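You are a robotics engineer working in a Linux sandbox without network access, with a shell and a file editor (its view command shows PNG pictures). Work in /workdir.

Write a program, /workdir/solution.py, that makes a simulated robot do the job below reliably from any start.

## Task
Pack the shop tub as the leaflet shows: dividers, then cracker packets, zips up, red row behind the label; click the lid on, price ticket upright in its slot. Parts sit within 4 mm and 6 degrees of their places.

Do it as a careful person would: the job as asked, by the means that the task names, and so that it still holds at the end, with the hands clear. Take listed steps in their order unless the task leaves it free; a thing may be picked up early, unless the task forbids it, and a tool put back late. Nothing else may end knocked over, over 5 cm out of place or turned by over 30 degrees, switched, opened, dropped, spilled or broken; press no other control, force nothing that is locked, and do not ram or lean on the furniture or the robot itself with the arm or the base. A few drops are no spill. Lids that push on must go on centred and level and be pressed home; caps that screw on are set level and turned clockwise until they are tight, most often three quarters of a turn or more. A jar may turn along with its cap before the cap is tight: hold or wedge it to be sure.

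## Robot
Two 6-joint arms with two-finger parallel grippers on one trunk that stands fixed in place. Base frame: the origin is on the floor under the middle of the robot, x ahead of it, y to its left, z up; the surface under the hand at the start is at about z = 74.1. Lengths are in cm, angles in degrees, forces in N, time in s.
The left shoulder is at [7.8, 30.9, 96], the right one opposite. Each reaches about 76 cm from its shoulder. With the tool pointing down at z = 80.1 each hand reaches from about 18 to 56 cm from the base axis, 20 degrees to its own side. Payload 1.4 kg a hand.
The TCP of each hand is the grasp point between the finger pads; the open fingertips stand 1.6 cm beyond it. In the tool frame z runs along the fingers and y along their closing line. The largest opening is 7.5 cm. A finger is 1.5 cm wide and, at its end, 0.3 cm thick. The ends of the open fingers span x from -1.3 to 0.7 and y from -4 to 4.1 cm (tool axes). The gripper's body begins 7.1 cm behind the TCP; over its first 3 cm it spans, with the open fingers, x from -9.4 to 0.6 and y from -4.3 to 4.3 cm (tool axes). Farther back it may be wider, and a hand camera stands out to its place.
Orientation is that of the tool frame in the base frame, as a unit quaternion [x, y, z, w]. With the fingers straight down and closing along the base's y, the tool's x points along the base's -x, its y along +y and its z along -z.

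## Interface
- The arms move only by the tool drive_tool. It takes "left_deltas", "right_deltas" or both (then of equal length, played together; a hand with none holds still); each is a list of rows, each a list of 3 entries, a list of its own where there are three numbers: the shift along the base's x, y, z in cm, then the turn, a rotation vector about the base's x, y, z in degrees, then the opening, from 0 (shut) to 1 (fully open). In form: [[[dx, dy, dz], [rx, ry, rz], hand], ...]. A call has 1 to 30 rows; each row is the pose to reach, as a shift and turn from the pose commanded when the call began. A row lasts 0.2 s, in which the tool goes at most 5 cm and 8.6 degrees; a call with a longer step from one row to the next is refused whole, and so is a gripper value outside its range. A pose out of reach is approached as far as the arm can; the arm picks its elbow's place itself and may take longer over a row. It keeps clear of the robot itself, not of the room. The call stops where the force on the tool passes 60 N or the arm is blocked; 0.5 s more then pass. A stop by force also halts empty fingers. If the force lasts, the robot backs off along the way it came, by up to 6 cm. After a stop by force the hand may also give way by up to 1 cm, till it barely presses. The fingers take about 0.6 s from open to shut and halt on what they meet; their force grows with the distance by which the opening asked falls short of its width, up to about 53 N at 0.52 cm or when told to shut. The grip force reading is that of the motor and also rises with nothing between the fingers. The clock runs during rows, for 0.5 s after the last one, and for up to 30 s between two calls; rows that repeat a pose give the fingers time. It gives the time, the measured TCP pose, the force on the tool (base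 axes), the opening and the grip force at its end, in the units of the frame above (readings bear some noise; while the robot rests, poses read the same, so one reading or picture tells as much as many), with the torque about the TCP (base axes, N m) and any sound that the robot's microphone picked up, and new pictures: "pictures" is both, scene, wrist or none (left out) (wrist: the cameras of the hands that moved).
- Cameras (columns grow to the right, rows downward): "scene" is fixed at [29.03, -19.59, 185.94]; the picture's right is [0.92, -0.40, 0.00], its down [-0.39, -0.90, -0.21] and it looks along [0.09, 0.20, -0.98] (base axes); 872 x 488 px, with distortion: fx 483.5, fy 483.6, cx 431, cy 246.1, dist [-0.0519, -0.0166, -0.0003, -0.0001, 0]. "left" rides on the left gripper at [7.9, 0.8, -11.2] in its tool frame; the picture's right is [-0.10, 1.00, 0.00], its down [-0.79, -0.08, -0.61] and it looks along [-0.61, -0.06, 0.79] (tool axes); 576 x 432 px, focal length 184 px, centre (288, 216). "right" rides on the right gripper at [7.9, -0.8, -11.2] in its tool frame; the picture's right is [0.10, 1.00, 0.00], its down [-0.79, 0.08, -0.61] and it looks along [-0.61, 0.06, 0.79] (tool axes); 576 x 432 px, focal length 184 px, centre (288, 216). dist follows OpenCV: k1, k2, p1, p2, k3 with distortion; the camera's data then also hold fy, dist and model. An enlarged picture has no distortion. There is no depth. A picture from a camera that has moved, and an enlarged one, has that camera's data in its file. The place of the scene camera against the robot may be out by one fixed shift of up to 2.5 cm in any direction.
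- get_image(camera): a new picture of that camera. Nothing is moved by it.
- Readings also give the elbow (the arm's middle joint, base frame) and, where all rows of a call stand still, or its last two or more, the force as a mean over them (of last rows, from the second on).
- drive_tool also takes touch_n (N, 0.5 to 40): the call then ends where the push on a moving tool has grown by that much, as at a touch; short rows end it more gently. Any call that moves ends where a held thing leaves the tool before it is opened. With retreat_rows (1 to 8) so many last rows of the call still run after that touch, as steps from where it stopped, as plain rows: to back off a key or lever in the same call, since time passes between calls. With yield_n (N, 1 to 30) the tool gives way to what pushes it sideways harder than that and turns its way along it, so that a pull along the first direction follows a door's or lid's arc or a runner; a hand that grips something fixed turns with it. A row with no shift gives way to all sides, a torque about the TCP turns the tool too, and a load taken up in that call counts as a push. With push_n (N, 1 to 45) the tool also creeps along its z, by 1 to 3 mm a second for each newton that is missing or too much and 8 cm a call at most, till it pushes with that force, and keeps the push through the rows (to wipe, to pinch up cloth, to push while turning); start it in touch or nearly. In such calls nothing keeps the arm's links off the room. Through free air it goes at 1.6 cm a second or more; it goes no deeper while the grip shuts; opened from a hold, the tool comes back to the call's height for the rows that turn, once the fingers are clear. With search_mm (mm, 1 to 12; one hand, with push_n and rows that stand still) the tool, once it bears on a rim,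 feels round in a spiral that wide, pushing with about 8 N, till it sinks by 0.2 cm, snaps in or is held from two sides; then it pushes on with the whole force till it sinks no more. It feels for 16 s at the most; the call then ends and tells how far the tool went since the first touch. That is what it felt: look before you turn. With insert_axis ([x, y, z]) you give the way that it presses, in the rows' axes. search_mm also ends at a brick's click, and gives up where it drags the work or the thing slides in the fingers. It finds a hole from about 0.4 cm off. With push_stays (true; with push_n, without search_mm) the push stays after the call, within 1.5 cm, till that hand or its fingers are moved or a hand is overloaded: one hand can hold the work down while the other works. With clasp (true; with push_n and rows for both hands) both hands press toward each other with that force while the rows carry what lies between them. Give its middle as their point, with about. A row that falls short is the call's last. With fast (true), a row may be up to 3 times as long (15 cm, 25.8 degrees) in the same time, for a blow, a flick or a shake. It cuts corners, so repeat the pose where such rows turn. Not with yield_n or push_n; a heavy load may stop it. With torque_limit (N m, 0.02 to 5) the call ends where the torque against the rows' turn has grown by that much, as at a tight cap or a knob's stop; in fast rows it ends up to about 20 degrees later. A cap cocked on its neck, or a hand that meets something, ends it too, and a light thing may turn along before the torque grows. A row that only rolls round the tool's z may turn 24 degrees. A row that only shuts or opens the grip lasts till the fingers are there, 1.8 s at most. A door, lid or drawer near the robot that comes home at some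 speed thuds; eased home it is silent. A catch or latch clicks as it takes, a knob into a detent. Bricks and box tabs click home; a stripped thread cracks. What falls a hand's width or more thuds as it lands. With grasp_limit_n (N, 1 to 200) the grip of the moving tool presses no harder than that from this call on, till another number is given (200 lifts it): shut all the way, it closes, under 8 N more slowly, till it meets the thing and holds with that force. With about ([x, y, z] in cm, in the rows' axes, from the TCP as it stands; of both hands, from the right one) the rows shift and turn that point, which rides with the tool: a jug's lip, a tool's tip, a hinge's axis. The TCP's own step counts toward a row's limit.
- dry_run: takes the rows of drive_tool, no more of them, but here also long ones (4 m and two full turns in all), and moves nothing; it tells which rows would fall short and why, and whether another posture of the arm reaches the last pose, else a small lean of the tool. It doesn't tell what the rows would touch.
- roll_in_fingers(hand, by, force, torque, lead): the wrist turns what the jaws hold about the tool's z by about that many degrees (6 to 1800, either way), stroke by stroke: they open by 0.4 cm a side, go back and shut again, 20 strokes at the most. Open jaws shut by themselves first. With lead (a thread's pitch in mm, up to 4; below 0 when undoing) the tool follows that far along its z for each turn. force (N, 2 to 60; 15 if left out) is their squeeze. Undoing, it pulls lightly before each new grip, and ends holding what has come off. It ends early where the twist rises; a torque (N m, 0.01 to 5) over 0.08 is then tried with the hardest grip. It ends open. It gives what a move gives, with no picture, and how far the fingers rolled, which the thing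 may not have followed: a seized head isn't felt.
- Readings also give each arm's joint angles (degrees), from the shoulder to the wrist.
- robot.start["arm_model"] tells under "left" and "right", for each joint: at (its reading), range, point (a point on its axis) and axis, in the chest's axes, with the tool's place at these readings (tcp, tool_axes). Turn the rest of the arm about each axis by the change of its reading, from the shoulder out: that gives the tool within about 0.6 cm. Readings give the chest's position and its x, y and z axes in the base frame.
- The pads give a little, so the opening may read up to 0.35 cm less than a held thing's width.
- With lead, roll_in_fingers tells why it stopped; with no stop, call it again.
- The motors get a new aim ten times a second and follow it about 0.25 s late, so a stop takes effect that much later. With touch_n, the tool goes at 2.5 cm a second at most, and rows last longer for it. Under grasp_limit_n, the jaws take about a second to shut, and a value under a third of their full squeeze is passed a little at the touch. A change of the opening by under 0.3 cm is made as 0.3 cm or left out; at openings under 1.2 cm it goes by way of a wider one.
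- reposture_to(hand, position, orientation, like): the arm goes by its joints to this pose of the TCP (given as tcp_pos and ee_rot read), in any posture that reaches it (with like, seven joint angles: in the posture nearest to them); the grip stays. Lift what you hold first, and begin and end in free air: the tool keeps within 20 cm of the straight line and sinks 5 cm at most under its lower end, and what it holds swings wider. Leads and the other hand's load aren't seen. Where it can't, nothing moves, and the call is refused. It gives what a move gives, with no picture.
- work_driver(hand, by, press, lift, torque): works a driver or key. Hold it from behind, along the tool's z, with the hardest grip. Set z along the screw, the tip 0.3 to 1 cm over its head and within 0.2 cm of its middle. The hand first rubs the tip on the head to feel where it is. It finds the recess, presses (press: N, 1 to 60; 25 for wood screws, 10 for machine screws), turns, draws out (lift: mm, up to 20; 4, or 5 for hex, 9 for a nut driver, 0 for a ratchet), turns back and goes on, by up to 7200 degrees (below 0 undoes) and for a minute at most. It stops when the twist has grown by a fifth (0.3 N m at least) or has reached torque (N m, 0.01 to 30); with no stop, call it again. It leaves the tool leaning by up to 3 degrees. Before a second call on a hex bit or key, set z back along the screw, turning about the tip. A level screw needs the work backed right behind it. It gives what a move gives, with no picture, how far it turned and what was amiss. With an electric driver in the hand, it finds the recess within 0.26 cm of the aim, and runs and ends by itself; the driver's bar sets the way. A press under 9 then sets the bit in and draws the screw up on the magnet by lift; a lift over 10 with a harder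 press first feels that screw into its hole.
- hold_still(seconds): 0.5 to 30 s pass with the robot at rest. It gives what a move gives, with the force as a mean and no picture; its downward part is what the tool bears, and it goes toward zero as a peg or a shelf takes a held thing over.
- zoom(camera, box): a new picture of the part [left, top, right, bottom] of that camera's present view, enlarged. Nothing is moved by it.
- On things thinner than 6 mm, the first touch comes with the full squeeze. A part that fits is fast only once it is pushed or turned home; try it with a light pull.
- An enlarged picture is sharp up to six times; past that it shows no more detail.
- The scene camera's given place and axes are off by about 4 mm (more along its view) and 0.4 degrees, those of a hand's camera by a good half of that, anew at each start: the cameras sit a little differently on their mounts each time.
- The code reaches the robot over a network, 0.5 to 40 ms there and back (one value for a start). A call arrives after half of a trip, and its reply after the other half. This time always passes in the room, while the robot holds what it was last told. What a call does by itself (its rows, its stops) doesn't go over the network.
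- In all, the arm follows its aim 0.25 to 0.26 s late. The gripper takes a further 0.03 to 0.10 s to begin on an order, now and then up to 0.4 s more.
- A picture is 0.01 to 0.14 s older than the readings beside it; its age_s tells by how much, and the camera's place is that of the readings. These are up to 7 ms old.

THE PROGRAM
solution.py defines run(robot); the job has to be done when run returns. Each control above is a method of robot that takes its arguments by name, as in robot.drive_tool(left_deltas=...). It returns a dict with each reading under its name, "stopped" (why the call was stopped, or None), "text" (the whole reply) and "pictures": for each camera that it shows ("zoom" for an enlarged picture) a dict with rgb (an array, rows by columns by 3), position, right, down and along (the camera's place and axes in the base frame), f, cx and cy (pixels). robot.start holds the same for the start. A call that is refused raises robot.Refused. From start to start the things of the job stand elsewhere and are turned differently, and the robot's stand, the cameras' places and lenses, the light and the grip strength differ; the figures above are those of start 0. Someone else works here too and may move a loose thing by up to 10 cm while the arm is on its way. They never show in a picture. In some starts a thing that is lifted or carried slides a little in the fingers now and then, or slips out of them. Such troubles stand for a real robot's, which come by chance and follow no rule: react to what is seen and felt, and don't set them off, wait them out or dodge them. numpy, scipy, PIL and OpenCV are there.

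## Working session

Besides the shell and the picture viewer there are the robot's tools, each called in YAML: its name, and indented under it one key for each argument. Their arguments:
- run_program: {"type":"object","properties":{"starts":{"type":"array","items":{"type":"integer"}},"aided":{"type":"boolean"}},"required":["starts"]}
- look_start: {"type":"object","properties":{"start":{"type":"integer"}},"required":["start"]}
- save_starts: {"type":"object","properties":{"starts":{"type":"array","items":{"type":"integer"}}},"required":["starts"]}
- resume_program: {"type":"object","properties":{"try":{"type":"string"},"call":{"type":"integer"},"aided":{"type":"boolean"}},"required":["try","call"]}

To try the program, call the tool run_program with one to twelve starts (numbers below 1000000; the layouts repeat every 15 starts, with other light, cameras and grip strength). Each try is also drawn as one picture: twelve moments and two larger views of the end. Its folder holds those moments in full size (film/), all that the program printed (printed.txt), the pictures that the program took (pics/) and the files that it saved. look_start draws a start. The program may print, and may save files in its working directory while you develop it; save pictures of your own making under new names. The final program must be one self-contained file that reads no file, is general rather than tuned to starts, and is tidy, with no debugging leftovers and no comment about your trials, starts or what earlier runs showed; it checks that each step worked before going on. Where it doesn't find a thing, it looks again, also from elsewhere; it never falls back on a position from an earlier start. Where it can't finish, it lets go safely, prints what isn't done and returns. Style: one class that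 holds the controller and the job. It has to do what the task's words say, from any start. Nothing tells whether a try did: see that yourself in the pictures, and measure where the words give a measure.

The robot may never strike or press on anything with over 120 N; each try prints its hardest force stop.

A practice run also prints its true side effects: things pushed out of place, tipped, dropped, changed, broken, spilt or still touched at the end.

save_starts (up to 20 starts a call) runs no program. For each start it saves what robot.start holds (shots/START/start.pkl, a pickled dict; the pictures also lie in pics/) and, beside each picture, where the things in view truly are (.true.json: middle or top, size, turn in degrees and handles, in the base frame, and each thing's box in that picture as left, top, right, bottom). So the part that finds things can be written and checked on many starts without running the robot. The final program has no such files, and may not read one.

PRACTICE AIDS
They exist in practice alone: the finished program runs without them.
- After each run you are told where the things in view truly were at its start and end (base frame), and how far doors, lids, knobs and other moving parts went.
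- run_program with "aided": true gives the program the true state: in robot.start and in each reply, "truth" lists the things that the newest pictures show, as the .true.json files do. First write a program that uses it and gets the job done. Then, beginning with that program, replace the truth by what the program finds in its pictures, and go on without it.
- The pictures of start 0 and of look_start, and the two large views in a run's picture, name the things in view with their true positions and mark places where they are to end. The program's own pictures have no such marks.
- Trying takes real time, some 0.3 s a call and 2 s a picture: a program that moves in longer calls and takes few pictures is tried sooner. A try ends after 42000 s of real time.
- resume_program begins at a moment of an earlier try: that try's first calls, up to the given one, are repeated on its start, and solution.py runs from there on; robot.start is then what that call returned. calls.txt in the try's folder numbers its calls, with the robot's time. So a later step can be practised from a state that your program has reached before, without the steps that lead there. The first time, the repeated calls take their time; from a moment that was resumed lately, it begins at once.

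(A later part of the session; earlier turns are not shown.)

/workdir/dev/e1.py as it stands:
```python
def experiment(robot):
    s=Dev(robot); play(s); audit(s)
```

View /workdir/runs/162_start230/film.png

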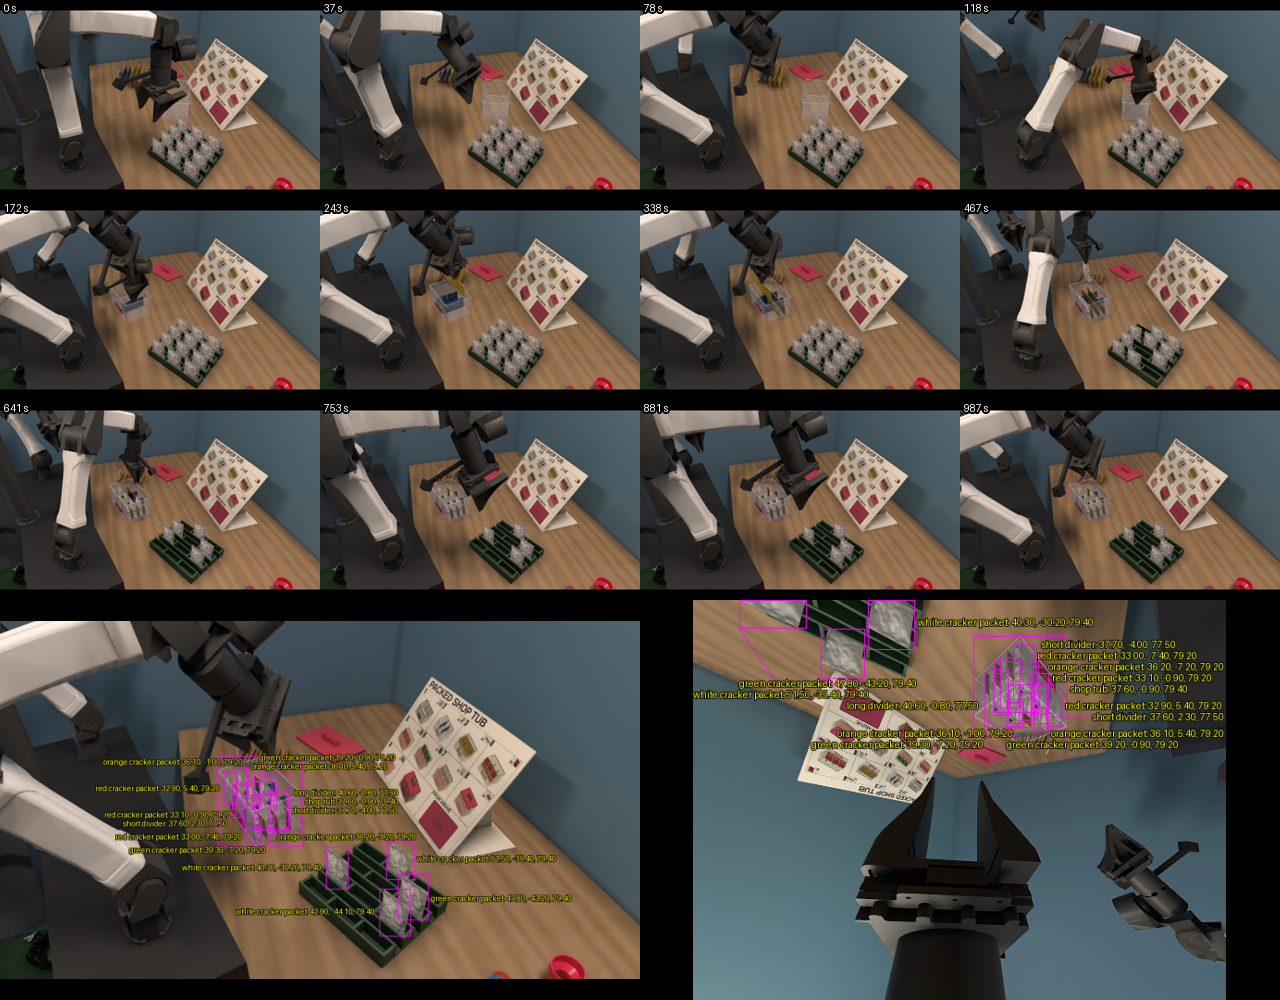

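```bash
cd /workdir && sed -n 1130,1256p solution.py
```

```text
        for slot, part in enumerate([self.ticket, *self.shorts, *self.longs], -3):
            part.home = self.rack, shift(0, slot * RACK.pitch, RACK.foot)
            self.assume(part, *part.home, sigmas(.05, .3))
        for k, part in enumerate(self.packets):
            part.home = self.tray, shift((k % 3 - 1) * TRAY.pitch, (k // 3 - 1.5) * TRAY.row, TRAY.foot)
            part.settled = False
            self.assume(part, *part.home, sigmas(.1, 1.))
        for thing in (self.tub, self.rack, self.tray, self.lid):
            self.assume_standing(thing, NOWHERE)
            thing.origin = None
        self.site = None

    def other(self, arm):
        return self.left if arm is self.right else self.right

    def parts_of(self, stand):
        return [part for part in self.things if part.parent is stand]

    def near(self, thing, pose, length, angle):
        return (np.abs(untwist(inverse(pose) @ self.pose(thing))) < sigmas(length, angle)).all()

    def park(self, arm, post=SIDE_POST):
        """Takes a hand out of the other's way, to where its camera overlooks the packing place."""
        x, y, z, yaw, pitch = post
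        pose = shift(x, y * arm.side, z) @ tool(yaw * arm.side, pitch)
        if np.linalg.norm(self.pose(arm)[:3, 3] - pose[:3, 3]) > 3:
            self.travel(arm, pose, None if self.carried(arm) else 1.2)

    def discover(self, arm, thing, middle, extent, yaws=np.arange(-145, -34, 6.)):
        """Finds a thing somewhere round middle, from one lookout after another."""
        for aside, yaw, pitch, distance in ((0, 0, 20, 42), (8, 20, 25, 38), (-8, -20, 25, 38), (0, 0, 40, 42)):
            point = np.array([middle[0] - 3, middle[1] + aside, ORIGIN[2]])
            poses = (self.vantage(arm, point, self.bearing(arm, point) / 2 + yaw, pitch + more, 0, distance + more / 2)
                     for more in range(0, 31, 5))
            if self.lookout(arm, poses) and self.find(arm, thing, middle, extent, yaws):
                return
        raise Setback('the %s was not found' % thing.name)

    def overlook(self, arm, pose, yaw, pitch, roll, distance):
        """Takes a camera over a place, from the side that yaw gives, leaning as the reach asks."""
        point = apply(pose, (0, -1, 3))
        bearing = self.bearing(arm, point)
        poses = (self.vantage(arm, point, bearing + yaw, pitch + more * np.cos(yaw * DEG),
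                              roll - more * np.sin(yaw * DEG), distance + more / 4) for more in range(0, 31, 5))
        return self.lookout(arm, poses)

    def calibrate(self, arm, thing):
        """Looks at a thing from several sides, which brings out the arm's hidden errors."""
        for side in ((0, 25, 0, 30), (60, 10, -15, 27), (0, 15, 15, 28), (-65, 10, 20, 28), (-20, 35, -15, 36)):
            if self.overlook(arm, self.pose(thing), *side):
                self.locate(arm, thing)

    def sample_tints(self, view):
        """How much redder and bluer each packet's filled shoulder is than its empty top, times a weight, and that."""
        u, w = np.mgrid[-1.6:1.65:.1, 5.5:8.15:.1].reshape(2, -1)
        picture, samples = np.log(cv2.GaussianBlur(view.rgb, (0, 0), 1.2) + 5), np.zeros((12, 3))
        tints = picture[..., ::2] - picture[..., 1:2]
        for sample, packet in zip(samples, self.packets):
            pose = inverse(self.eye(view.arm)) @ self.pose(packet)
            eye = inverse(pose)[:3, 3] - (0, 0, 6.5)
            points = apply(pose, np.c_[u, np.sign(eye[1]) * np.minimum((8.3 - w) / 2.4, .9), w])
            spots = project(view, points)
            clear = ((spots > 2) & (spots < np.array(picture.shape[1::-1]) - 3)).all(1)
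            self.cover(view, packet)
            for cover, blocks in view.covers:
                clear &= ~hidden(apply(inverse(cover), points), inverse(cover)[:3, 3], blocks + (-.2, .2))
            shoulder, top = (tints[tuple(spots[clear & zone].round().astype(int).T[::-1])]
                             for zone in (w < 6.95, w > 7.45))
            if min(len(shoulder), len(top)) > 30:
                facing = max(abs(eye[1]) / np.linalg.norm(eye) - .15, 0)
                sample[:] = np.r_[shoulder.mean(0) - top.mean(0), 1] * facing * len(shoulder) / len(u)
        return samples

    def sort_packets(self):
        """Tells the packets' colours, three of each, from as many looks as it takes to set them clearly apart."""
        arm, tray, looks, clarity = self.right, self.tray, [], 0
        for yaw, pitch, distance in ((0, 25, 34), (-20, 15, 32), (20, 35, 36), (25, 15, 30), (-25, 30, 34)):
            facing = heading(self.pose(tray)) + 90 - self.bearing(arm, self.pose(tray)[:3, 3])
            if clarity < 1 and self.overlook(arm, self.pose(tray), facing + yaw, pitch, 0, distance):
                self.locate(arm, tray)
                shoulders = [apply(self.pose(packet), (0, 0, 7)) for packet in self.packets]
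                looks.append(self.sample_tints(self.photograph(arm, shoulders, 3.)))
            if len(looks) < 3:
                continue
            red, blue, weight = np.sum(looks, axis=0).T
            depth, hue = (np.hypot(red, blue) + 1e-9) / (weight + 1e-6), np.arctan2(-blue, red) / DEG
            white, rest = np.split(np.argsort(depth), [3])
            rest = rest[np.argsort(hue[rest])]
            for k, colour in zip([*rest, *white], np.repeat(COLOURS, 3)):
                self.packets[k].name = colour + ' packet'
            clarity = min(*np.diff(hue[rest])[2::3] / (7, 30), np.log(depth[rest].min() / depth[white].max()) / .4,
                          weight.min() / .05)
        if clarity < .3:
            raise Setback('the packets\' colours could not be told')

    def survey(self):
        for arm in self.arms:
            self.park(arm)
        self.discover(self.right, self.tray, (50, -27), (14, 22))
        self.calibrate(self.right, self.tray)
        self.sort_packets()
        self.park(self.right)
        self.discover(self.left, self.rack, (50, 32), (16, 24))
        self.calibrate(self.left, self.rack)
        self.discover(self.left, self.lid, (70, 35), (17, 21))
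        self.discover(self.left, self.tub, (55, 0), (12, 20))
        self.seek(self.right, self.tub)
        # A wall may stand just left of the things, so the wrists are not to swing out much beyond them.
        self.leeway = max(self.pose(self.rack)[1, 3], self.pose(self.lid)[1, 3], 30) + LEEWAY

    def seek(self, arm, thing):
        """Searches for a thing round its last known place, first without moving."""
        pose = self.pose(thing)
        around = pose[:2, 3], (12, 12), heading(pose) + SWING
        if not self.find(arm, thing, *around):
            self.park(self.other(arm))
            self.discover(arm, thing, *around)

    def locate(self, arm, thing, *beside):
        """Looks at a standing thing again, and at those beside; searches for it if it is no longer where it was."""
        view = self.photograph(arm, self.extent(thing, *beside))
        if not self.track(view, thing):
            return self.seek(arm, thing)
        for other in beside:
            self.track(view, other)

    # ------------------------------------------------------------ shifting things on the table
```

```bash
cd /workdir && cat dev/off.py; cat dev/tile.py; cat build.sh; ls runs/162_start230/pics | grep png | tail -75 | tr '\n' ' '
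```

```text
"""offline helpers: import solution (dev build) and load saved views"""
import sys,gzip,pickle,numpy as np,cv2,os
sys.path.insert(0,'/workdir'); sys.path.insert(0,'/workdir/dev')
import types
S=types.ModuleType('S')
import glob
src=''.join(open(f).read() for f in sorted(glob.glob('/workdir/src/*.py')))+open('/workdir/dev/hook.py').read()
exec(compile(src,'solution','exec'),S.__dict__)
S.print=print
globals().update({k:v for k,v in S.__dict__.items() if not k.startswith('__') and k!='print'})
from tile import tile
def load(run,n):
    st,name,f,c=pickle.load(gzip.open('/workdir/runs/%s/v%03d.pkl'%(run,n)))
    s=Packer.__new__(Packer); s.__dict__.update(st)
    S.reshape(s); S.addsag(s)
    rgb=cv2.imread('/workdir/runs/%s/v%03d.png'%(run,n))[:,:,::-1].astype(np.float32).copy()
    return s,Record(arm=getattr(s,name),rgb=rgb,focal=f,centre=c,covers=[])
def canvas(v,g=.75): return np.clip(255*(v.rgb[:,:,::-1]/255)**g,0,255).astype(np.uint8).copy()
def state(run,name):
    s=Packer.__new__(Packer); s.__dict__.update(pickle.load(open('/workdir/runs/%s/%s.pkl'%(run,name),'rb'))); S.reshape(s); S.addsag(s); return s
import sys, cv2, numpy as np
def tile(files,out,cols=2,w=None,label=False):
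    ims=[cv2.imread(f) if isinstance(f,str) else f for f in files]
    if w: ims=[cv2.resize(i,(w,int(i.shape[0]*w/i.shape[1])),interpolation=cv2.INTER_AREA if w<i.shape[1] else cv2.INTER_CUBIC) for i in ims]
    H=max(i.shape[0] for i in ims); W=max(i.shape[1] for i in ims)
    rows=(len(ims)+cols-1)//cols
    o=np.zeros((rows*H,cols*W,3),np.uint8)
    for k,i in enumerate(ims):
        i=i.copy()
        if label and isinstance(files[k],str): cv2.putText(i,files[k].split('/')[-1][:-4],(4,16),0,0.5,(0,255,255),1)
        o[k//cols*H:k//cols*H+i.shape[0],k%cols*W:k%cols*W+i.shape[1]]=i
    cv2.imwrite(out,o)
if __name__=='__main__':
    tile(sys.argv[4:],sys.argv[1],int(sys.argv[2]),int(sys.argv[3]) or None,True)
#!/bin/sh
# ./build.sh        -> final program;  ./build.sh dev/e1.py -> with dev hooks
cd /workdir
if [ -n "$1" ]; then cat src/*.py dev/hook.py "$1" > solution.py; else cat src/*.py > solution.py; fi
python3 -m pyflakes solution.py 2>/dev/null | head; python3 -c "import ast;ast.parse(open('solution.py').read())"
439_zoom.png 440_zoom.png 441_zoom.png 445_zoom.png 446_zoom.png 449_zoom.png 450_zoom.png 451_zoom.png 455_zoom.png 456_zoom.png 459_zoom.png 460_zoom.png 461_zoom.png 464_zoom.png 465_zoom.png 468_zoom.png 469_zoom.png 470_zoom.png 474_zoom.png 475_zoom.png 478_zoom.png 479_zoom.png 480_zoom.png 483_zoom.png 484_zoom.png 488_zoom.png 489_zoom.png 490_zoom.png 495_zoom.png 496_zoom.png 499_zoom.png 500_zoom.png 501_zoom.png 504_zoom.png 505_zoom.png 508_zoom.png 509_zoom.png 510_zoom.png 514_zoom.png 515_zoom.png 518_zoom.png 519_zoom.png 520_zoom.png 523_zoom.png 524_zoom.png 527_zoom.png 528_zoom.png 529_zoom.png 532_zoom.png 533_zoom.png 538_zoom.png 539_zoom.png 540_zoom.png 544_zoom.png 545_zoom.png 548_zoom.png 549_zoom.png 550_zoom.png 553_zoom.png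 554_zoom.png 557_zoom.png 558_zoom.png 560_zoom.png 563_zoom.png 564_zoom.png 567_zoom.png 568_zoom.png 569_zoom.png 572_zoom.png 573_zoom.png 576_zoom.png 577_zoom.png 578_zoom.png 581_zoom.png 582_zoom.png 
```

```bash
cd /workdir && P=runs/162_start230/pics; python3 dev/tile.py /tmp/c.png 3 520 $P/439_zoom.png $P/440_zoom.png $P/441_zoom.png $P/445_zoom.png $P/446_zoom.png $P/449_zoom.png $P/450_zoom.png $P/451_zoom.png $P/455_zoom.png; grep -n "    def " solution.py | sed -n 1,75p | awk '{print $1,$3}' | tr '\n' ' '
```

```text
492: blur(plane, 613: fullness(view): 632: __init__(self, 643: unknown(self, 650: new_arm(self, 672: squared(pose): 676: new_thing(self, 684: assume(self, 690: assume_standing(self, 694: loosen(self, 700: pose(self, 712: is_arm(self, 715: eye(self, 721: seen_from(self, 735: update(self, 750: read(self, 768: photograph(self, 782: whole(self, 787: extent(self, 790: cover(self, 797: measure(self, 804: lies_flat(self, 807: jolt(self, 818: track(self, 845: guesses(self, 854: candidate(self, 869: make_out(self, 901: find(self, 919: joints_for(self, 933: reaches(self, 936: row(self, 940: meets_body(self, 948: drive(self, 968: glide(self, 983: carried(self, 986: probes(self, 994: in_hand(self, 997: room(self, 1007: headroom(self, 1010: pose_at(self, 1015: raised(self, 1024: travel(self, 1050: above(self, 1058: lift(self, 1065: press(self, 1068: relax(self, 1074: set_grip(self, 1078: vantage(self, 1084: lookout(self, 1092: bearing(self, 1096: outward(self, 1099: height(self, 1104: prepare_job(self): 1105: upright(length, 1108: plate(name, 1113: packet(shape): 1142: other(self, 1145: parts_of(self, 1148: near(self, 1151: park(self, 1158: discover(self, 1168: overlook(self, 1176: calibrate(self, 1182: sample_tints(self, 1203: sort_packets(self): 1225: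 survey(self): 1240: seek(self, 1248: locate(self, 1258: approach(self, 1274: descend(self, 1285: berth(self, 1291: detours(self, 1299: first_grip(self, 1308: slide(self, 1327: slide_tub(self, 
```

View /tmp/c.png

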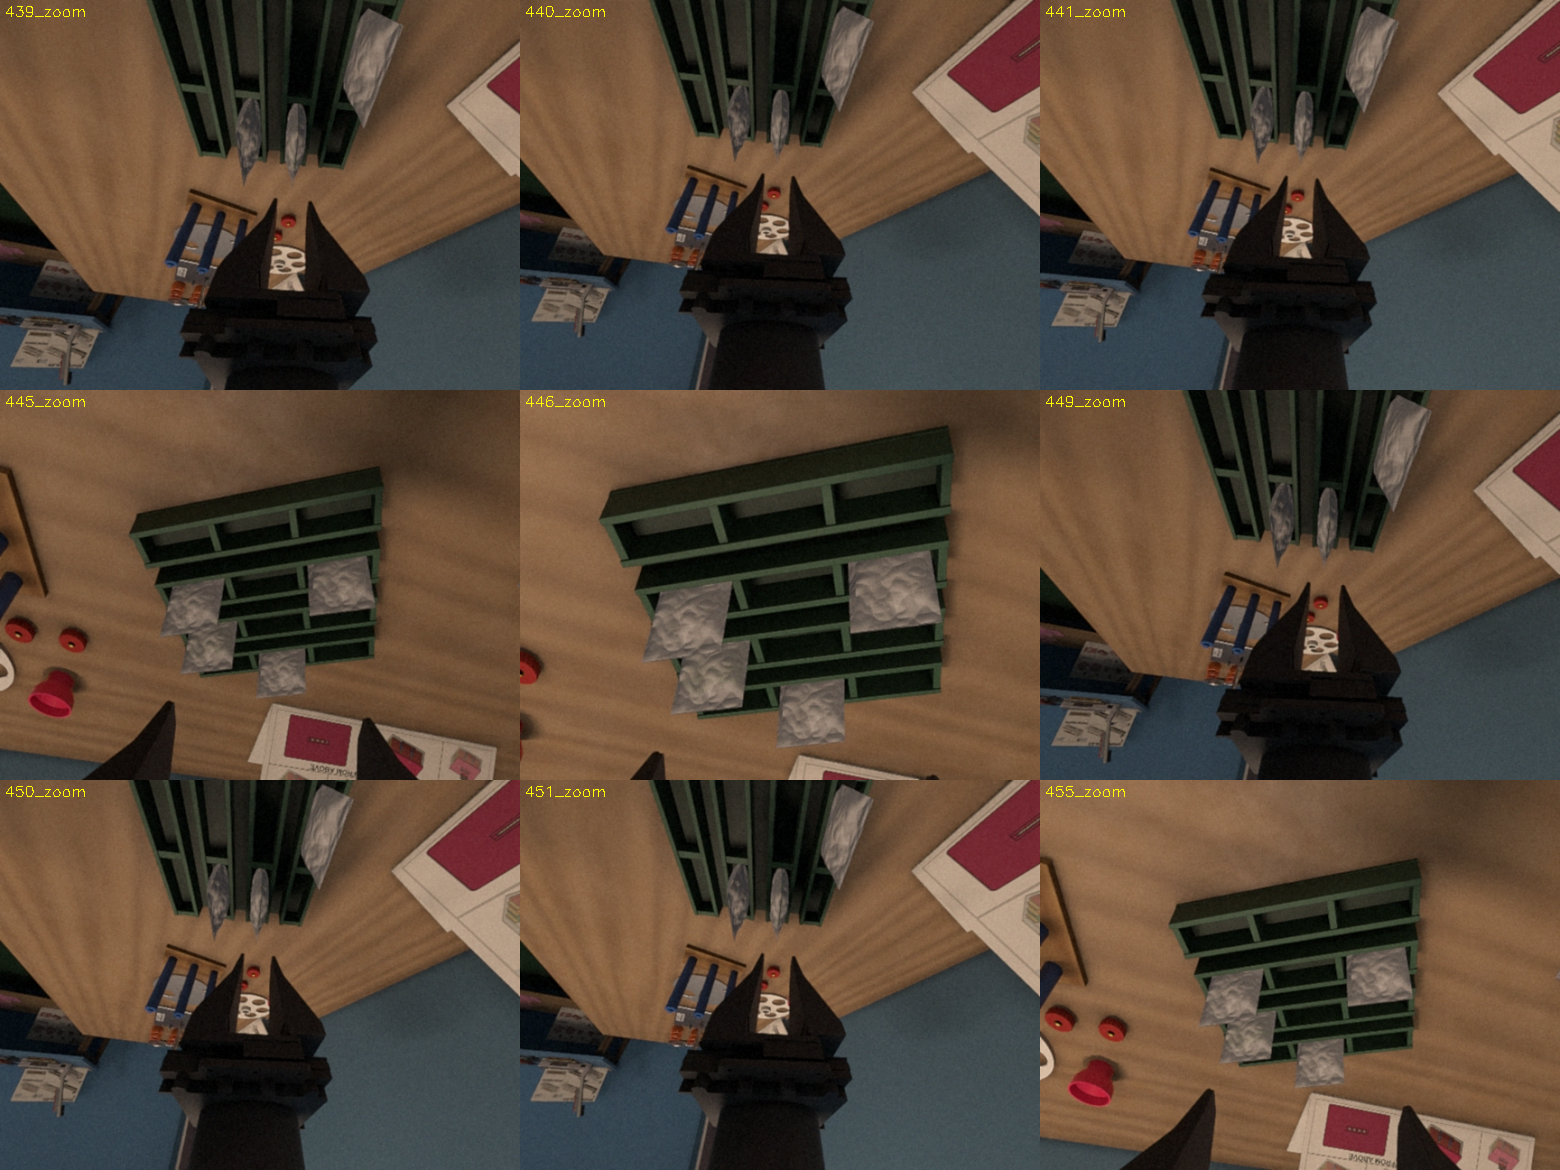

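```bash
cd /workdir && sed -n 485,920p solution.py
```

```text
    return best


# ---------------------------------------------------------------- making out a fallen part

def wrinkles(first, second):
    """Points on grey, patterned surfaces, from two views taken a little apart."""
    def blur(plane, size=2.5):
        return cv2.GaussianBlur(plane, (0, 0), size)

    one, two = (np.tanh((blur(plane, .7) - blur(plane)) / .06)
                for plane in (np.log(view.rgb.mean(2) + 10) for view in (first, second)))
    rows, columns = np.indices(one.shape)
    rays = np.dstack([(np.dstack([columns, rows]) - first.centre) / first.focal, np.ones(one.shape)])
    rays = rays @ first.eye[:3, :3].T
    rays /= np.minimum(rays[..., 2:], -.1)
    levels, likeness = ORIGIN[2] - first.eye[2, 3] + np.arange(-1, 16, .2), []
    for level in levels:
        spots = project(second, apply(inverse(second.eye), first.eye[:3, 3] + rays * level))
        other = cv2.remap(two, spots.astype(np.float32), None, cv2.INTER_LINEAR)
        likeness.append(blur(one * other) / np.sqrt((blur(one ** 2) + .005) * (blur(other ** 2) + .005)))
    colour = blur(first.rgb, 1.)
    plain = blur(np.float32(np.ptp(colour, axis=2) < .22 * colour.max(2)), 1.5) > .85
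    sure = (np.max(likeness, axis=0) > .85) & plain
    return first.eye[:3, 3] + rays[sure] * levels[np.argmax(likeness, axis=0)[sure], None]


def tinted(view, tint, points):
    """For each point, from 0 to 1, how much more of a tint the view shows there than round about."""
    plane = channels(view.rgb) @ TINT_MIX[tint, 0]
    near, wide = (cv2.GaussianBlur(plane, (0, 0), size) for size in (2, view.focal / 7))
    spots = project(view, apply(inverse(view.eye), points))
    return np.clip(map_coordinates(near - wide, spots.T[::-1], order=0) / 40, 0, 1)


def thinned(points):
    """One point for each small cube that holds several."""
    _, cubes, counts = np.unique(points // .4, axis=0, return_inverse=True, return_counts=True)
    sums = np.zeros((len(counts), 3))
    np.add.at(sums, cubes.ravel(), points)
    return (sums / counts[:, None])[counts > 4]


def cells_of(space, points):
    return np.ravel_multi_index(((points - space.low) / space.step + .5).astype(int).T, space.size, 'clip').T


def rate_sheets(views, space, sheet, poses):
    """How well the views bear out a rectangle at each pose: by edges along its rim and points on its faces."""
    turns = Rotation.from_rotvec(poses[:, 3:]).as_matrix().transpose(0, 2, 1)
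    rim, faces, halo = (poses[:, None, :3] + points @ turns for points in (sheet.rim, sheet.faces, 1.5 * sheet.rim))
    cells, inner = cells_of(space, rim), cells_of(space, faces)
    total = space.skin[inner].mean(1) - .5 * space.skin[cells_of(space, halo)].mean(1)
    total -= np.maximum(space.taken[inner].mean(1) - .25, 0) + np.maximum(ORIGIN[2] - .3 - rim[..., 2].min(1), 0)
    total += .12 * np.exp(-np.square(rim - sheet.last)[..., :2].mean((1, 2)) / 5)
    for view in views:
        spot = project(view, apply(inverse(view.eye), rim))
        sides = spot.reshape(len(spot), 4, -1, 2)
        x, y = (sides[:, :, -1] - sides[:, :, 0]).T
        sense = np.sign(x[0] * y[1] - y[0] * x[1])
        way = np.round(np.arctan2(sense * x, -sense * y).T * 8 / np.pi).astype(int) % 16
        within = np.clip(spot, 0, np.array(view.rgb.shape[1::-1]) - 1)
        column, row = (within + .5).astype(int).transpose(2, 0, 1)
        shown = view.open[cells] & (within == spot).all(-1)
        total += np.where(shown, view.maps[way.repeat(sides.shape[2], 1), row, column], .08).mean(1) / len(views)
    return total


def scatter(rng, space, half, last):
    """Batches of poses in a space: on the table's top, under the last known pose, and anyhow."""
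    size, far = (20000, 3), space.low + space.step * np.array(space.size)
    for batch in range(40):
        middles = rng.uniform(space.low + (3, 3, 0), far - 3, size)
        turns = Rotation.from_quat(rng.normal(size=(len(middles), 4)))
        if batch < 4:
            tipped = Rotation.from_rotvec(batch % 2 * 90 * DEG * U)
            turns = Rotation.from_rotvec(rng.uniform(0, 2 * np.pi, size) * W) * tipped
            middles[:, 2] = ORIGIN[2] + half[2 - batch % 2]
        elif batch < 8:
            turns = Rotation.from_rotvec(rng.normal(0, 12 * DEG, size)) * Rotation.from_matrix(last[:3, :3])
            middles[:, :2] = rng.normal(last[:3, 3], 1.2, size)[:, :2]
        yield np.c_[middles, turns.as_rotvec()]


def sift(views, space, edges, last, count):
    """The likeliest poses of a flat thing that has fallen from the last known one, each both ways up."""
    rng, tint = np.random.default_rng(0), int(edges[0, TINT])
    points = edges[edges[:, TINT] == tint, POINT]
    half = np.ptp(points, axis=0) / 2
    thin, last = half.argmin(), last @ shift(*points.max(0) - half)
    corners = np.insert([(-1, -1), (1, -1), (1, 1), (-1, 1), (-1, -1)], thin, 0, axis=1) * half
    rim = np.vstack([np.linspace(start, end, 11)[1::2] for start, end in zip(corners, corners[1:])])
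    face, depth = np.vstack([.75 * rim, .35 * rim[1::3]]), .8 * half * (np.arange(3) == thin)
    sheet = Record(rim=rim, faces=np.vstack([face + depth, face - depth]), last=apply(last, rim))
    for view in views:
        view.maps = direction_maps(view, tint, int(np.clip(.45 * view.focal / (view.eye[2, 3] - ORIGIN[2]), 2, 9)))
    pool = [poses[np.argsort(-rate_sheets(views, space, sheet, poses))[:100]]
            for poses in scatter(rng, space, half, last)]
    poses = np.vstack(pool)
    rates = rate_sheets(views, space, sheet, poses)
    for stride in np.geomspace(.8, .15, 60):
        tried = poses + stride * sigmas(.65, 10) * rng.normal(size=poses.shape)
        gain = np.maximum(rate_sheets(views, space, sheet, tried) - rates, 0)
        poses[gain > 0], rates = tried[gain > 0], rates + gain
    best = []
    for pose in map(twist, poses[np.argsort(-rates)]):
        if len(best) < count and all(cdist(apply(pose, corners), apply(other, corners)).min(0).max() > 1.5
                                     for other in best):
            best.append(pose)
    return [pose @ turn(U, over) @ shift(*half - points.max(0)) for pose in best for over in (0, 180)]


def fit_skin(points, pose, spread, width):
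    """Draws a packet's skin to the points near it; gives the pose, its spread and the points' number."""
    expected, prior = pose, np.linalg.inv(spread)
    for _ in range(4):
        local = apply(inverse(pose), points)
        heights = local @ SKIN.equations[:, :3].T + SKIN.equations[:, 3]
        miss, normal = heights.max(1), SKIN.equations[heights.argmax(1), :3]
        slope, near = np.c_[normal, np.cross(local, normal)], np.exp(-(miss / width) ** 2)
        information = slope.T @ (slope * near[:, None]) / (12 * width ** 2) + prior
        pull = slope.T @ (near * miss) / (12 * width ** 2) - prior @ untwist(inverse(expected) @ pose)
        pose = pose @ twist(np.linalg.solve(information, pull))
    return pose, np.linalg.inv(information), near.sum()


def fit_all(views, points, shape, pose):
    """Fits a model to points on its skin and to views, the fullest first; a merit of 1 is a clear find."""
    def fullness(view):
        return np.linalg.det(np.cov(project(view, apply(inverse(view.eye) @ pose, shape.edges[:, POINT])).T))

    for size in (1., .7, .45, .3):
        spread, agreed, shown = np.diag(sigmas(.6 * size, 6 * size) ** 2), 0., 15. * len(views)
        pose, spread, covered = fit_skin(points, pose, spread, .2 + size / 3)
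        for view in sorted(views, key=fullness, reverse=True):
            found = fit(view, shape, inverse(view.eye) @ pose, spread)
            pose, spread = view.eye @ found.pose, np.linalg.inv(np.linalg.inv(spread) + found.information)
            spread += np.diag(sigmas(.07, .25) ** 2)
            agreed, shown = agreed + found.agreed, shown + found.shown
    return Record(pose=pose, merit=1.4 * agreed / shown + covered / 400)


class Packer:
    """The filter, the arms' control and the job."""

    PLAY = np.array([.15, .15, .15, .25, .25, .25])

    def __init__(self, robot):
        self.robot = robot
        self.mean, self.covariance = np.zeros(0), np.zeros((0, 0))
        self.scale = self.unknown([.025])
        self.left, self.right = self.arms = [self.new_arm(name) for name in ('left', 'right')]
        self.read(robot.start)
        self.things, self.heard, self.leeway = [], '', np.inf
        self.prepare_job()

    # ------------------------------------------------------------ filter

    def unknown(self, sigma):
        slots = np.arange(len(sigma)) + len(self.mean)
        self.mean = np.r_[self.mean, np.zeros(len(sigma))]
        self.covariance = np.pad(self.covariance, (0, len(sigma)))
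        self.covariance[slots, slots] = np.square(sigma)
        return slots

    def new_arm(self, name):
        start = self.robot.start
        data, camera = start['arm_model'][name], start['pictures'][name]
        chest = frame(np.array(start['chest axes']).T, start['chest position'])
        axes = np.array(data['axis'])[JOINTS] @ chest[:3, :3].T
        chain = Record(axes=axes / np.linalg.norm(axes, axis=1)[:, None], zero=np.array(data['at'])[JOINTS],
                       points=apply(chest, np.array(data['point'])[JOINTS]),
                       tool=self.squared(chest @ frame(np.array(data['tool_axes']).T, data['tcp'])))
        hand = frame(from_quaternion(start[name + '_ee_rot']), start[name + '_tcp_pos'])
        eye = self.squared(frame(np.array([camera['right'], camera['down'], camera['along']]).T, camera['position']))
        limits = np.array(data['range'])[JOINTS] + (3, -3)
        limits[2, 0] = 30
        arm = Record(name=name, side=1 if name == 'left' else -1, chain=chain, limits=limits, joints=chain.zero,
                     mount=inverse(hand) @ eye, focal=camera['f'], size=np.array(camera['rgb'].shape[1::-1]),
                     offset=self.unknown([1, 1, 1, 3.5, 3.5, 3.5]), play=self.unknown(self.PLAY),
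                     base=self.unknown([2.5, 2.5, 1.6] if name == 'left' else [0, 0, 1.6]),
                     sag=self.unknown([1, .6, .5, .5, .4, .4]), seat=self.unknown(sigmas(.2, .25)),
                     grip=1., parent=None)
        arm.slots = np.r_[arm.offset, arm.play, arm.base, arm.sag, arm.seat]
        return arm

    @staticmethod
    def squared(pose):
        left, _, right = np.linalg.svd(pose[:3, :3])
        return frame(left @ right, pose[:3, 3])

    def new_thing(self, name, shape, hull, repeats=(), enough=.6, **handling):
        """hull is the box to keep clear of; repeats are the steps at which the thing looks the same."""
        thing = Record(name=name, shape=shape, hull=np.reshape(hull, (3, 2)), repeats=repeats, enough=enough,
                       parent=None, base=None, settled=True, fallen=False, stops=0, holds=(),
                       slots=self.unknown([0.] * 6), **handling)
        self.things.append(thing)
        return thing

    def assume(self, thing, parent, base, sigma):
        """Starts a thing afresh at base in its parent's frame; no parent means on the table."""
        thing.parent, thing.base = parent, base
        self.mean[thing.slots] = self.covariance[thing.slots] = self.covariance[:, thing.slots] = 0
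        self.loosen(thing, sigma)

    def assume_standing(self, thing, pose, length=5., angle=20.):
        base = shift(*pose[:2, 3]) @ turn(W, heading(pose))
        self.assume(thing, None, base, sigmas((length, length, .03), (.1, .1, angle)))

    def loosen(self, thing, sigma, about=np.eye(4)):
        """Adds to a thing's uncertainty, along and round the axes of a frame that is given in its own."""
        lever = np.kron(np.eye(2), about[:3, :3])
        lever[:3, 3:] = np.cross(about[:3, 3], about[:3, :3].T).T
        self.covariance[np.ix_(thing.slots, thing.slots)] += lever * np.square(sigma) @ lever.T

    def pose(self, item, state=None):
        """The pose of a thing or a hand, or with None that of the table."""
        state = self.mean if state is None else state
        if item is None:
            return on_table()
        if not self.is_arm(item):
            return self.pose(item.parent, state) @ item.base @ twist(state[item.slots])
        error = state[item.offset] + state[item.play] + state[item.sag] * stretch(item.joints)
        pose = forward(item.chain, item.joints + error) @ item.rest
        pose[:3, 3] = ORIGIN + (pose[:3, 3] + state[item.base] - ORIGIN) / (1 + state[self.scale[0]])
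        return pose

    def is_arm(self, item):
        return item is self.left or item is self.right

    def eye(self, arm, state=None):
        state = self.mean if state is None else state
        mount = arm.mount @ twist(state[arm.seat])
        mount[:3, 3] /= 1 + state[self.scale[0]]
        return self.pose(arm, state) @ mount

    def seen_from(self, arm, thing, state=None):
        """A thing's pose in a camera's frame, and how its twist follows the filter's state."""
        state = self.mean if state is None else state
        slots, item = [*self.scale, *arm.slots], thing
        while item is not None:
            slots, item = slots + list(item.slots), item.parent
        pose = inverse(self.eye(arm, state)) @ self.pose(thing, state)
        slope = np.zeros((6, len(state)))
        for slot in set(slots):
            nudged = state.copy()
            nudged[slot] += 1e-4
            slope[:, slot] = untwist(inverse(self.eye(arm, nudged) @ pose) @ self.pose(thing, nudged)) * 1e4
        return pose, slope

    def update(self, arm, thing, found):
        damp = np.linalg.inv(np.eye(6) + found.information * sigmas(.02, .06) ** 2)
        information, pull, state = damp @ found.information, damp @ found.pull, self.mean
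        for _ in range(3):
            pose, slope = self.seen_from(arm, thing, state)
            cross = self.covariance @ slope.T
            gain = cross @ np.linalg.inv(np.eye(6) + information @ slope @ cross)
            away = untwist(inverse(found.pose) @ pose) + slope @ (self.mean - state)
            state = self.mean + gain @ (pull - information @ away)
        self.mean = state
        self.covariance -= gain @ information @ cross.T
        self.covariance = (self.covariance + self.covariance.T) / 2
        if thing is self.rack or thing is self.lid:
            self.leeway = max(self.leeway, self.pose(thing)[1, 3] + LEEWAY)

    def read(self, reply):
        """Takes in the readings; joints that have moved forget their play."""
        for arm in self.arms:
            joints = np.array(reply[arm.name + '_joint angles'])[JOINTS]
            travel = np.abs(joints - arm.joints)
            keep = np.exp(-travel / 3 - np.linalg.norm(travel) / 30)
            self.mean[arm.play] *= keep
            self.covariance[arm.play] *= keep[:, None]
            self.covariance[:, arm.play] *= keep
            self.covariance[arm.play, arm.play] += (1 - keep ** 2) * self.PLAY ** 2
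            self.covariance[arm.offset, arm.offset] += .03 ** 2 * np.linalg.norm(travel) / 30
            arm.joints, arm.width = joints, reply[arm.name + '_grip_width']
            arm.force = np.array(reply[arm.name + '_wrist_force'])
            arm.reading = frame(from_quaternion(reply[arm.name + '_ee_rot']), reply[arm.name + '_tcp_pos'])
            arm.rest = inverse(forward(arm.chain, joints)) @ arm.reading

    # ------------------------------------------------------------ looking

    def photograph(self, arm, points=None, margin=1.5):
        """A picture enlarged to show the points, or else the whole view."""
        half, middle = arm.size / 2, arm.size / 2
        if points is not None:
            points = apply(inverse(self.eye(arm)), points)
            spots = np.clip(project(Record(focal=arm.focal, centre=half), points), 0, arm.size)
            reach = np.ptp(spots, axis=0) / 2 + margin * arm.focal / max(np.median(points[:, 2]), 5)
            half = np.ceil(np.clip((reach / half).max(), 1 / 6, 1) * half / (4, 3) - 1e-6) * (4, 3)
            middle = np.clip((spots.min(0) + spots.max(0)) // 2, half, arm.size - half)
        reply = self.robot.zoom(camera=arm.name, box=[int(k) for k in (*(middle - half), *(middle + half))])
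        picture = reply['pictures']['zoom']
        return Record(arm=arm, rgb=np.asarray(picture['rgb'], np.float32), focal=picture['f'], covers=[],
                      centre=np.array([picture['cx'], picture['cy']]) - .5)

    def whole(self, thing):
        """A thing's model together with the parts that are settled in it."""
        parts = [part for part in self.things if part.parent is thing and part.settled]
        return joined(thing.shape, *(placed(part.shape, part.base) for part in parts)) if parts else thing.shape

    def extent(self, *things):
        return np.vstack([apply(self.pose(thing), self.whole(thing).edges[:, POINT]) for thing in things])

    def cover(self, view, thing):
        back = inverse(self.eye(view.arm))
        others = [(other, other.shape) for other in self.things if other.base is not None and other is not thing
                  and not (other.parent is thing and other.settled)]
        others += [(arm, hand_model(arm.width)) for arm in self.arms]
        view.covers = [(back @ self.pose(item), shape.blocks) for item, shape in others]

    def measure(self, view, thing, starts=(None,), reach=None):
        expected, slope = self.seen_from(view.arm, thing)
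        spread, shape = slope @ self.covariance @ slope.T, self.whole(thing)
        self.cover(view, thing)
        return max((fit(view, shape, expected, spread, start, reach) for start in starts),
                   key=lambda found: found.agreed * found.score * (1 - .15 * (found.surprise > 50)))

    def lies_flat(self, part, pose):
        return abs(pose[2, 1]) > .993 and self.height(pose @ shift(*part.hull.mean(1))) < part.hull[1, 1] + .5

    def jolt(self, thing):
        """Allows for a slip of a thing in the fingers, or for a nudge where it stands."""
        if self.is_arm(thing.parent):
            self.loosen(thing, sigmas((.5, .05, .5), (6, 25, 1) if thing.fallen else (1, 6, 1)), thing.grasp)
        elif thing.parent is None and not thing.fallen:
            self.loosen(thing, sigmas((.4, .4, 0), (0, 0, 2.5)))
        elif self.lies_flat(thing, self.pose(thing)):
            self.loosen(thing, sigmas((.3, .05, .3), (.3, 3, .3)))
        else:
            self.loosen(thing, sigmas(.3, 3))

    def track(self, view, thing):
        """Corrects the filter by a thing that the picture shows about where it is expected."""
        found = self.measure(view, thing)
        before = self.covariance.copy()
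        if found.score < .95:
            self.jolt(thing)
            expected, slope = self.seen_from(view.arm, thing)
            draws = np.random.default_rng(0).multivariate_normal(ZERO.repeat(2), slope @ self.covariance @ slope.T, 8)
            starts = [None] + [expected @ twist(1.2 * draw) for draw in draws]
            starts += [expected @ shift(u) for u in (-1.4, 1.4) if thing.hull[0, 1] > 4]
            if thing.repeats and found.score < .8:
                pose = self.pose(thing)
                starts += self.guesses(view, thing, pose[:2, 3], (8, 8), heading(pose) + np.arange(-9, 10, 3))[0][:5]
            elif self.is_arm(thing.parent):
                pivot, most = thing.grasp, 99 if thing.fallen else 27
                starts += [expected @ pivot @ turn(V, angle) @ inverse(pivot) for angle in range(-most, most + 1, 6)]
            moved = self.measure(view, thing, starts)
            if moved.agreed > 1.12 * found.agreed + 2 and moved.score > found.score or found.surprise > 50:
                found = moved
            else:
                self.covariance = before.copy()
        if found.score < thing.enough or found.surprise > 50 or found.agreed < 6:
            self.covariance = before
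            return False
        self.update(view.arm, thing, found)
        return True

    def guesses(self, view, thing, middle, extent, yaws):
        """Likely poses, in the camera's frame, of a thing within extent of middle, and their error in px."""
        eye = self.eye(view.arm)
        grid = np.mgrid[-extent[0]:extent[0] + .1:.8, -extent[1]:extent[1] + .1:.8, 0:1].reshape(3, -1).T
        centre = inverse(eye) @ on_table(*middle)
        slack = int(np.clip(.6 * view.focal / np.linalg.norm(centre[:3, 3]), 2, 9))
        poses = [centre @ turn(W, yaw) for yaw in yaws]
        return search(view, self.whole(thing), poses, grid @ eye[:3, :3], slack, 10), 2.2 * slack

    def candidate(self, view, thing, middle, extent, yaws):
        """The best fit of a thing that stands within extent of middle, and its pose; changes nothing."""
        eye, (starts, reach) = self.eye(view.arm), self.guesses(view, thing, middle, extent, yaws)
        before, fits = (self.mean.copy(), self.covariance.copy(), thing.parent, thing.base), []
        for _ in range(4):
            for start in starts:
                self.assume_standing(thing, eye @ start, 8., 25.)
                fits.append(self.measure(view, thing, reach=reach))
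            best = np.argmax([found.agreed * found.score * (found.surprise < 40) for found in fits])
            if best < len(fits) - len(starts):
                break
            starts = [fits[best].pose @ shift(way * u, way * v) for u, v in thing.repeats for way in (-1, 1)]
        self.mean, self.covariance, thing.parent, thing.base = before
        return fits[best], eye @ fits[best].pose

    def make_out(self, views, part, middle, extent):
        """The fit of a part that lies anyhow within extent of middle, from pairs of views."""
        if not views:
            return Record(pose=np.eye(4), merit=0)
        grid = np.mgrid[0:2 * extent + 6:.5, 0:2 * extent + 6:.5, 0:19:.5]
        space = Record(low=np.r_[middle[:2] - extent - 3, ORIGIN[2] + .1], step=.5, size=grid.shape[1:])
        grid, points = grid.reshape(3, -1).T + space.low, np.zeros((0, 3))
        space.taken = self.room(grid, part, self.tub, self.tray, self.rack, exact=True) < .3
        if part.wrinkled:
            points = thinned(np.vstack([wrinkles(*pair) for pair in zip(views[::2], views[1::2])]))
            points = points[(self.room(points, part, exact=True) > .4) & (points[:, 2] > ORIGIN[2] + .8)
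                            & (np.abs(points - middle)[:, :2].max(1) < extent + 2)]
            counts = np.bincount(cells_of(space, points), minlength=len(grid)).reshape(space.size)
            space.skin = np.minimum(gaussian_filter(counts * 1., .9) * 2, 1).ravel()
        else:
            space.skin = np.mean([tinted(view, int(part.shape.edges[0, TINT]), grid) for view in views], 0) ** 2 * .7
        for view in views[::2]:
            view.open = ~np.any([hidden(apply(inverse(view.eye @ cover), grid), inverse(cover)[:3, 3], blocks)
                                 for cover, blocks in view.covers], axis=0)
        starts = sift(views[::2], space, part.shape.edges, part.source, 14)
        if part is self.ticket:  # its lit top is easily taken for the end of its white face
            starts += [start @ shift(z=TICKET.band - TICKET.height) for start in starts if start[2, 2] > .6]
        fits = [fit_all(views, points, part.shape, start) for start in starts]
        core = (box_points(part.hull) + part.hull.mean(1)) / 2
        for found in fits:
            body, upward = apply(found.pose, box_points(part.hull, 1.)), found.pose[2, :3]
            free = space.taken[cells_of(space, apply(found.pose, core))].mean() < .5
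            lying = body[:, 2].min() < ORIGIN[2] + 1.2 and np.abs(upward).max() > .92
            supported = lying or self.room(body, part, exact=True).min() < 1.2
            found.merit = (found.merit + .06 * upward[2]) * free * (1 if supported else .5)
        return max(fits, key=lambda found: found.merit)

    def find(self, arm, thing, middle, extent, yaws):
        """Searches the camera's view for a standing thing, then an enlargement of the likeliest place."""
        corners = np.array([(x, y, z) for x in (-1, 1) for y in (-1, 1) for z in (0, 1)])
        view = self.photograph(arm, apply(on_table(*middle), corners * (*extent, 9)), 5.)
        _, pose = self.candidate(view, thing, middle, extent, yaws)
        view = self.photograph(arm, apply(pose, self.whole(thing).edges[:, POINT]), 4.)
        found, pose = self.candidate(view, thing, pose[:2, 3], (4.8, 4.8), heading(pose) + np.arange(-16, 17, 4))
        if found.score < thing.enough or found.agreed < 20 or found.surprise > 40:
            return False
        expected, slope = self.seen_from(arm, thing)
        away = untwist(inverse(expected) @ found.pose)[:2]
        if away @ np.linalg.solve(slope[:2] @ self.covariance @ slope[:2].T, away) > 12:
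            self.assume_standing(thing, pose, 8., 25.)
        self.update(arm, thing, found)
        return True

    # ------------------------------------------------------------ moving

    def joints_for(self, arm, target, near=None):
        """The joint readings that truly bring the hand to target, or None if it is out of reach."""
```

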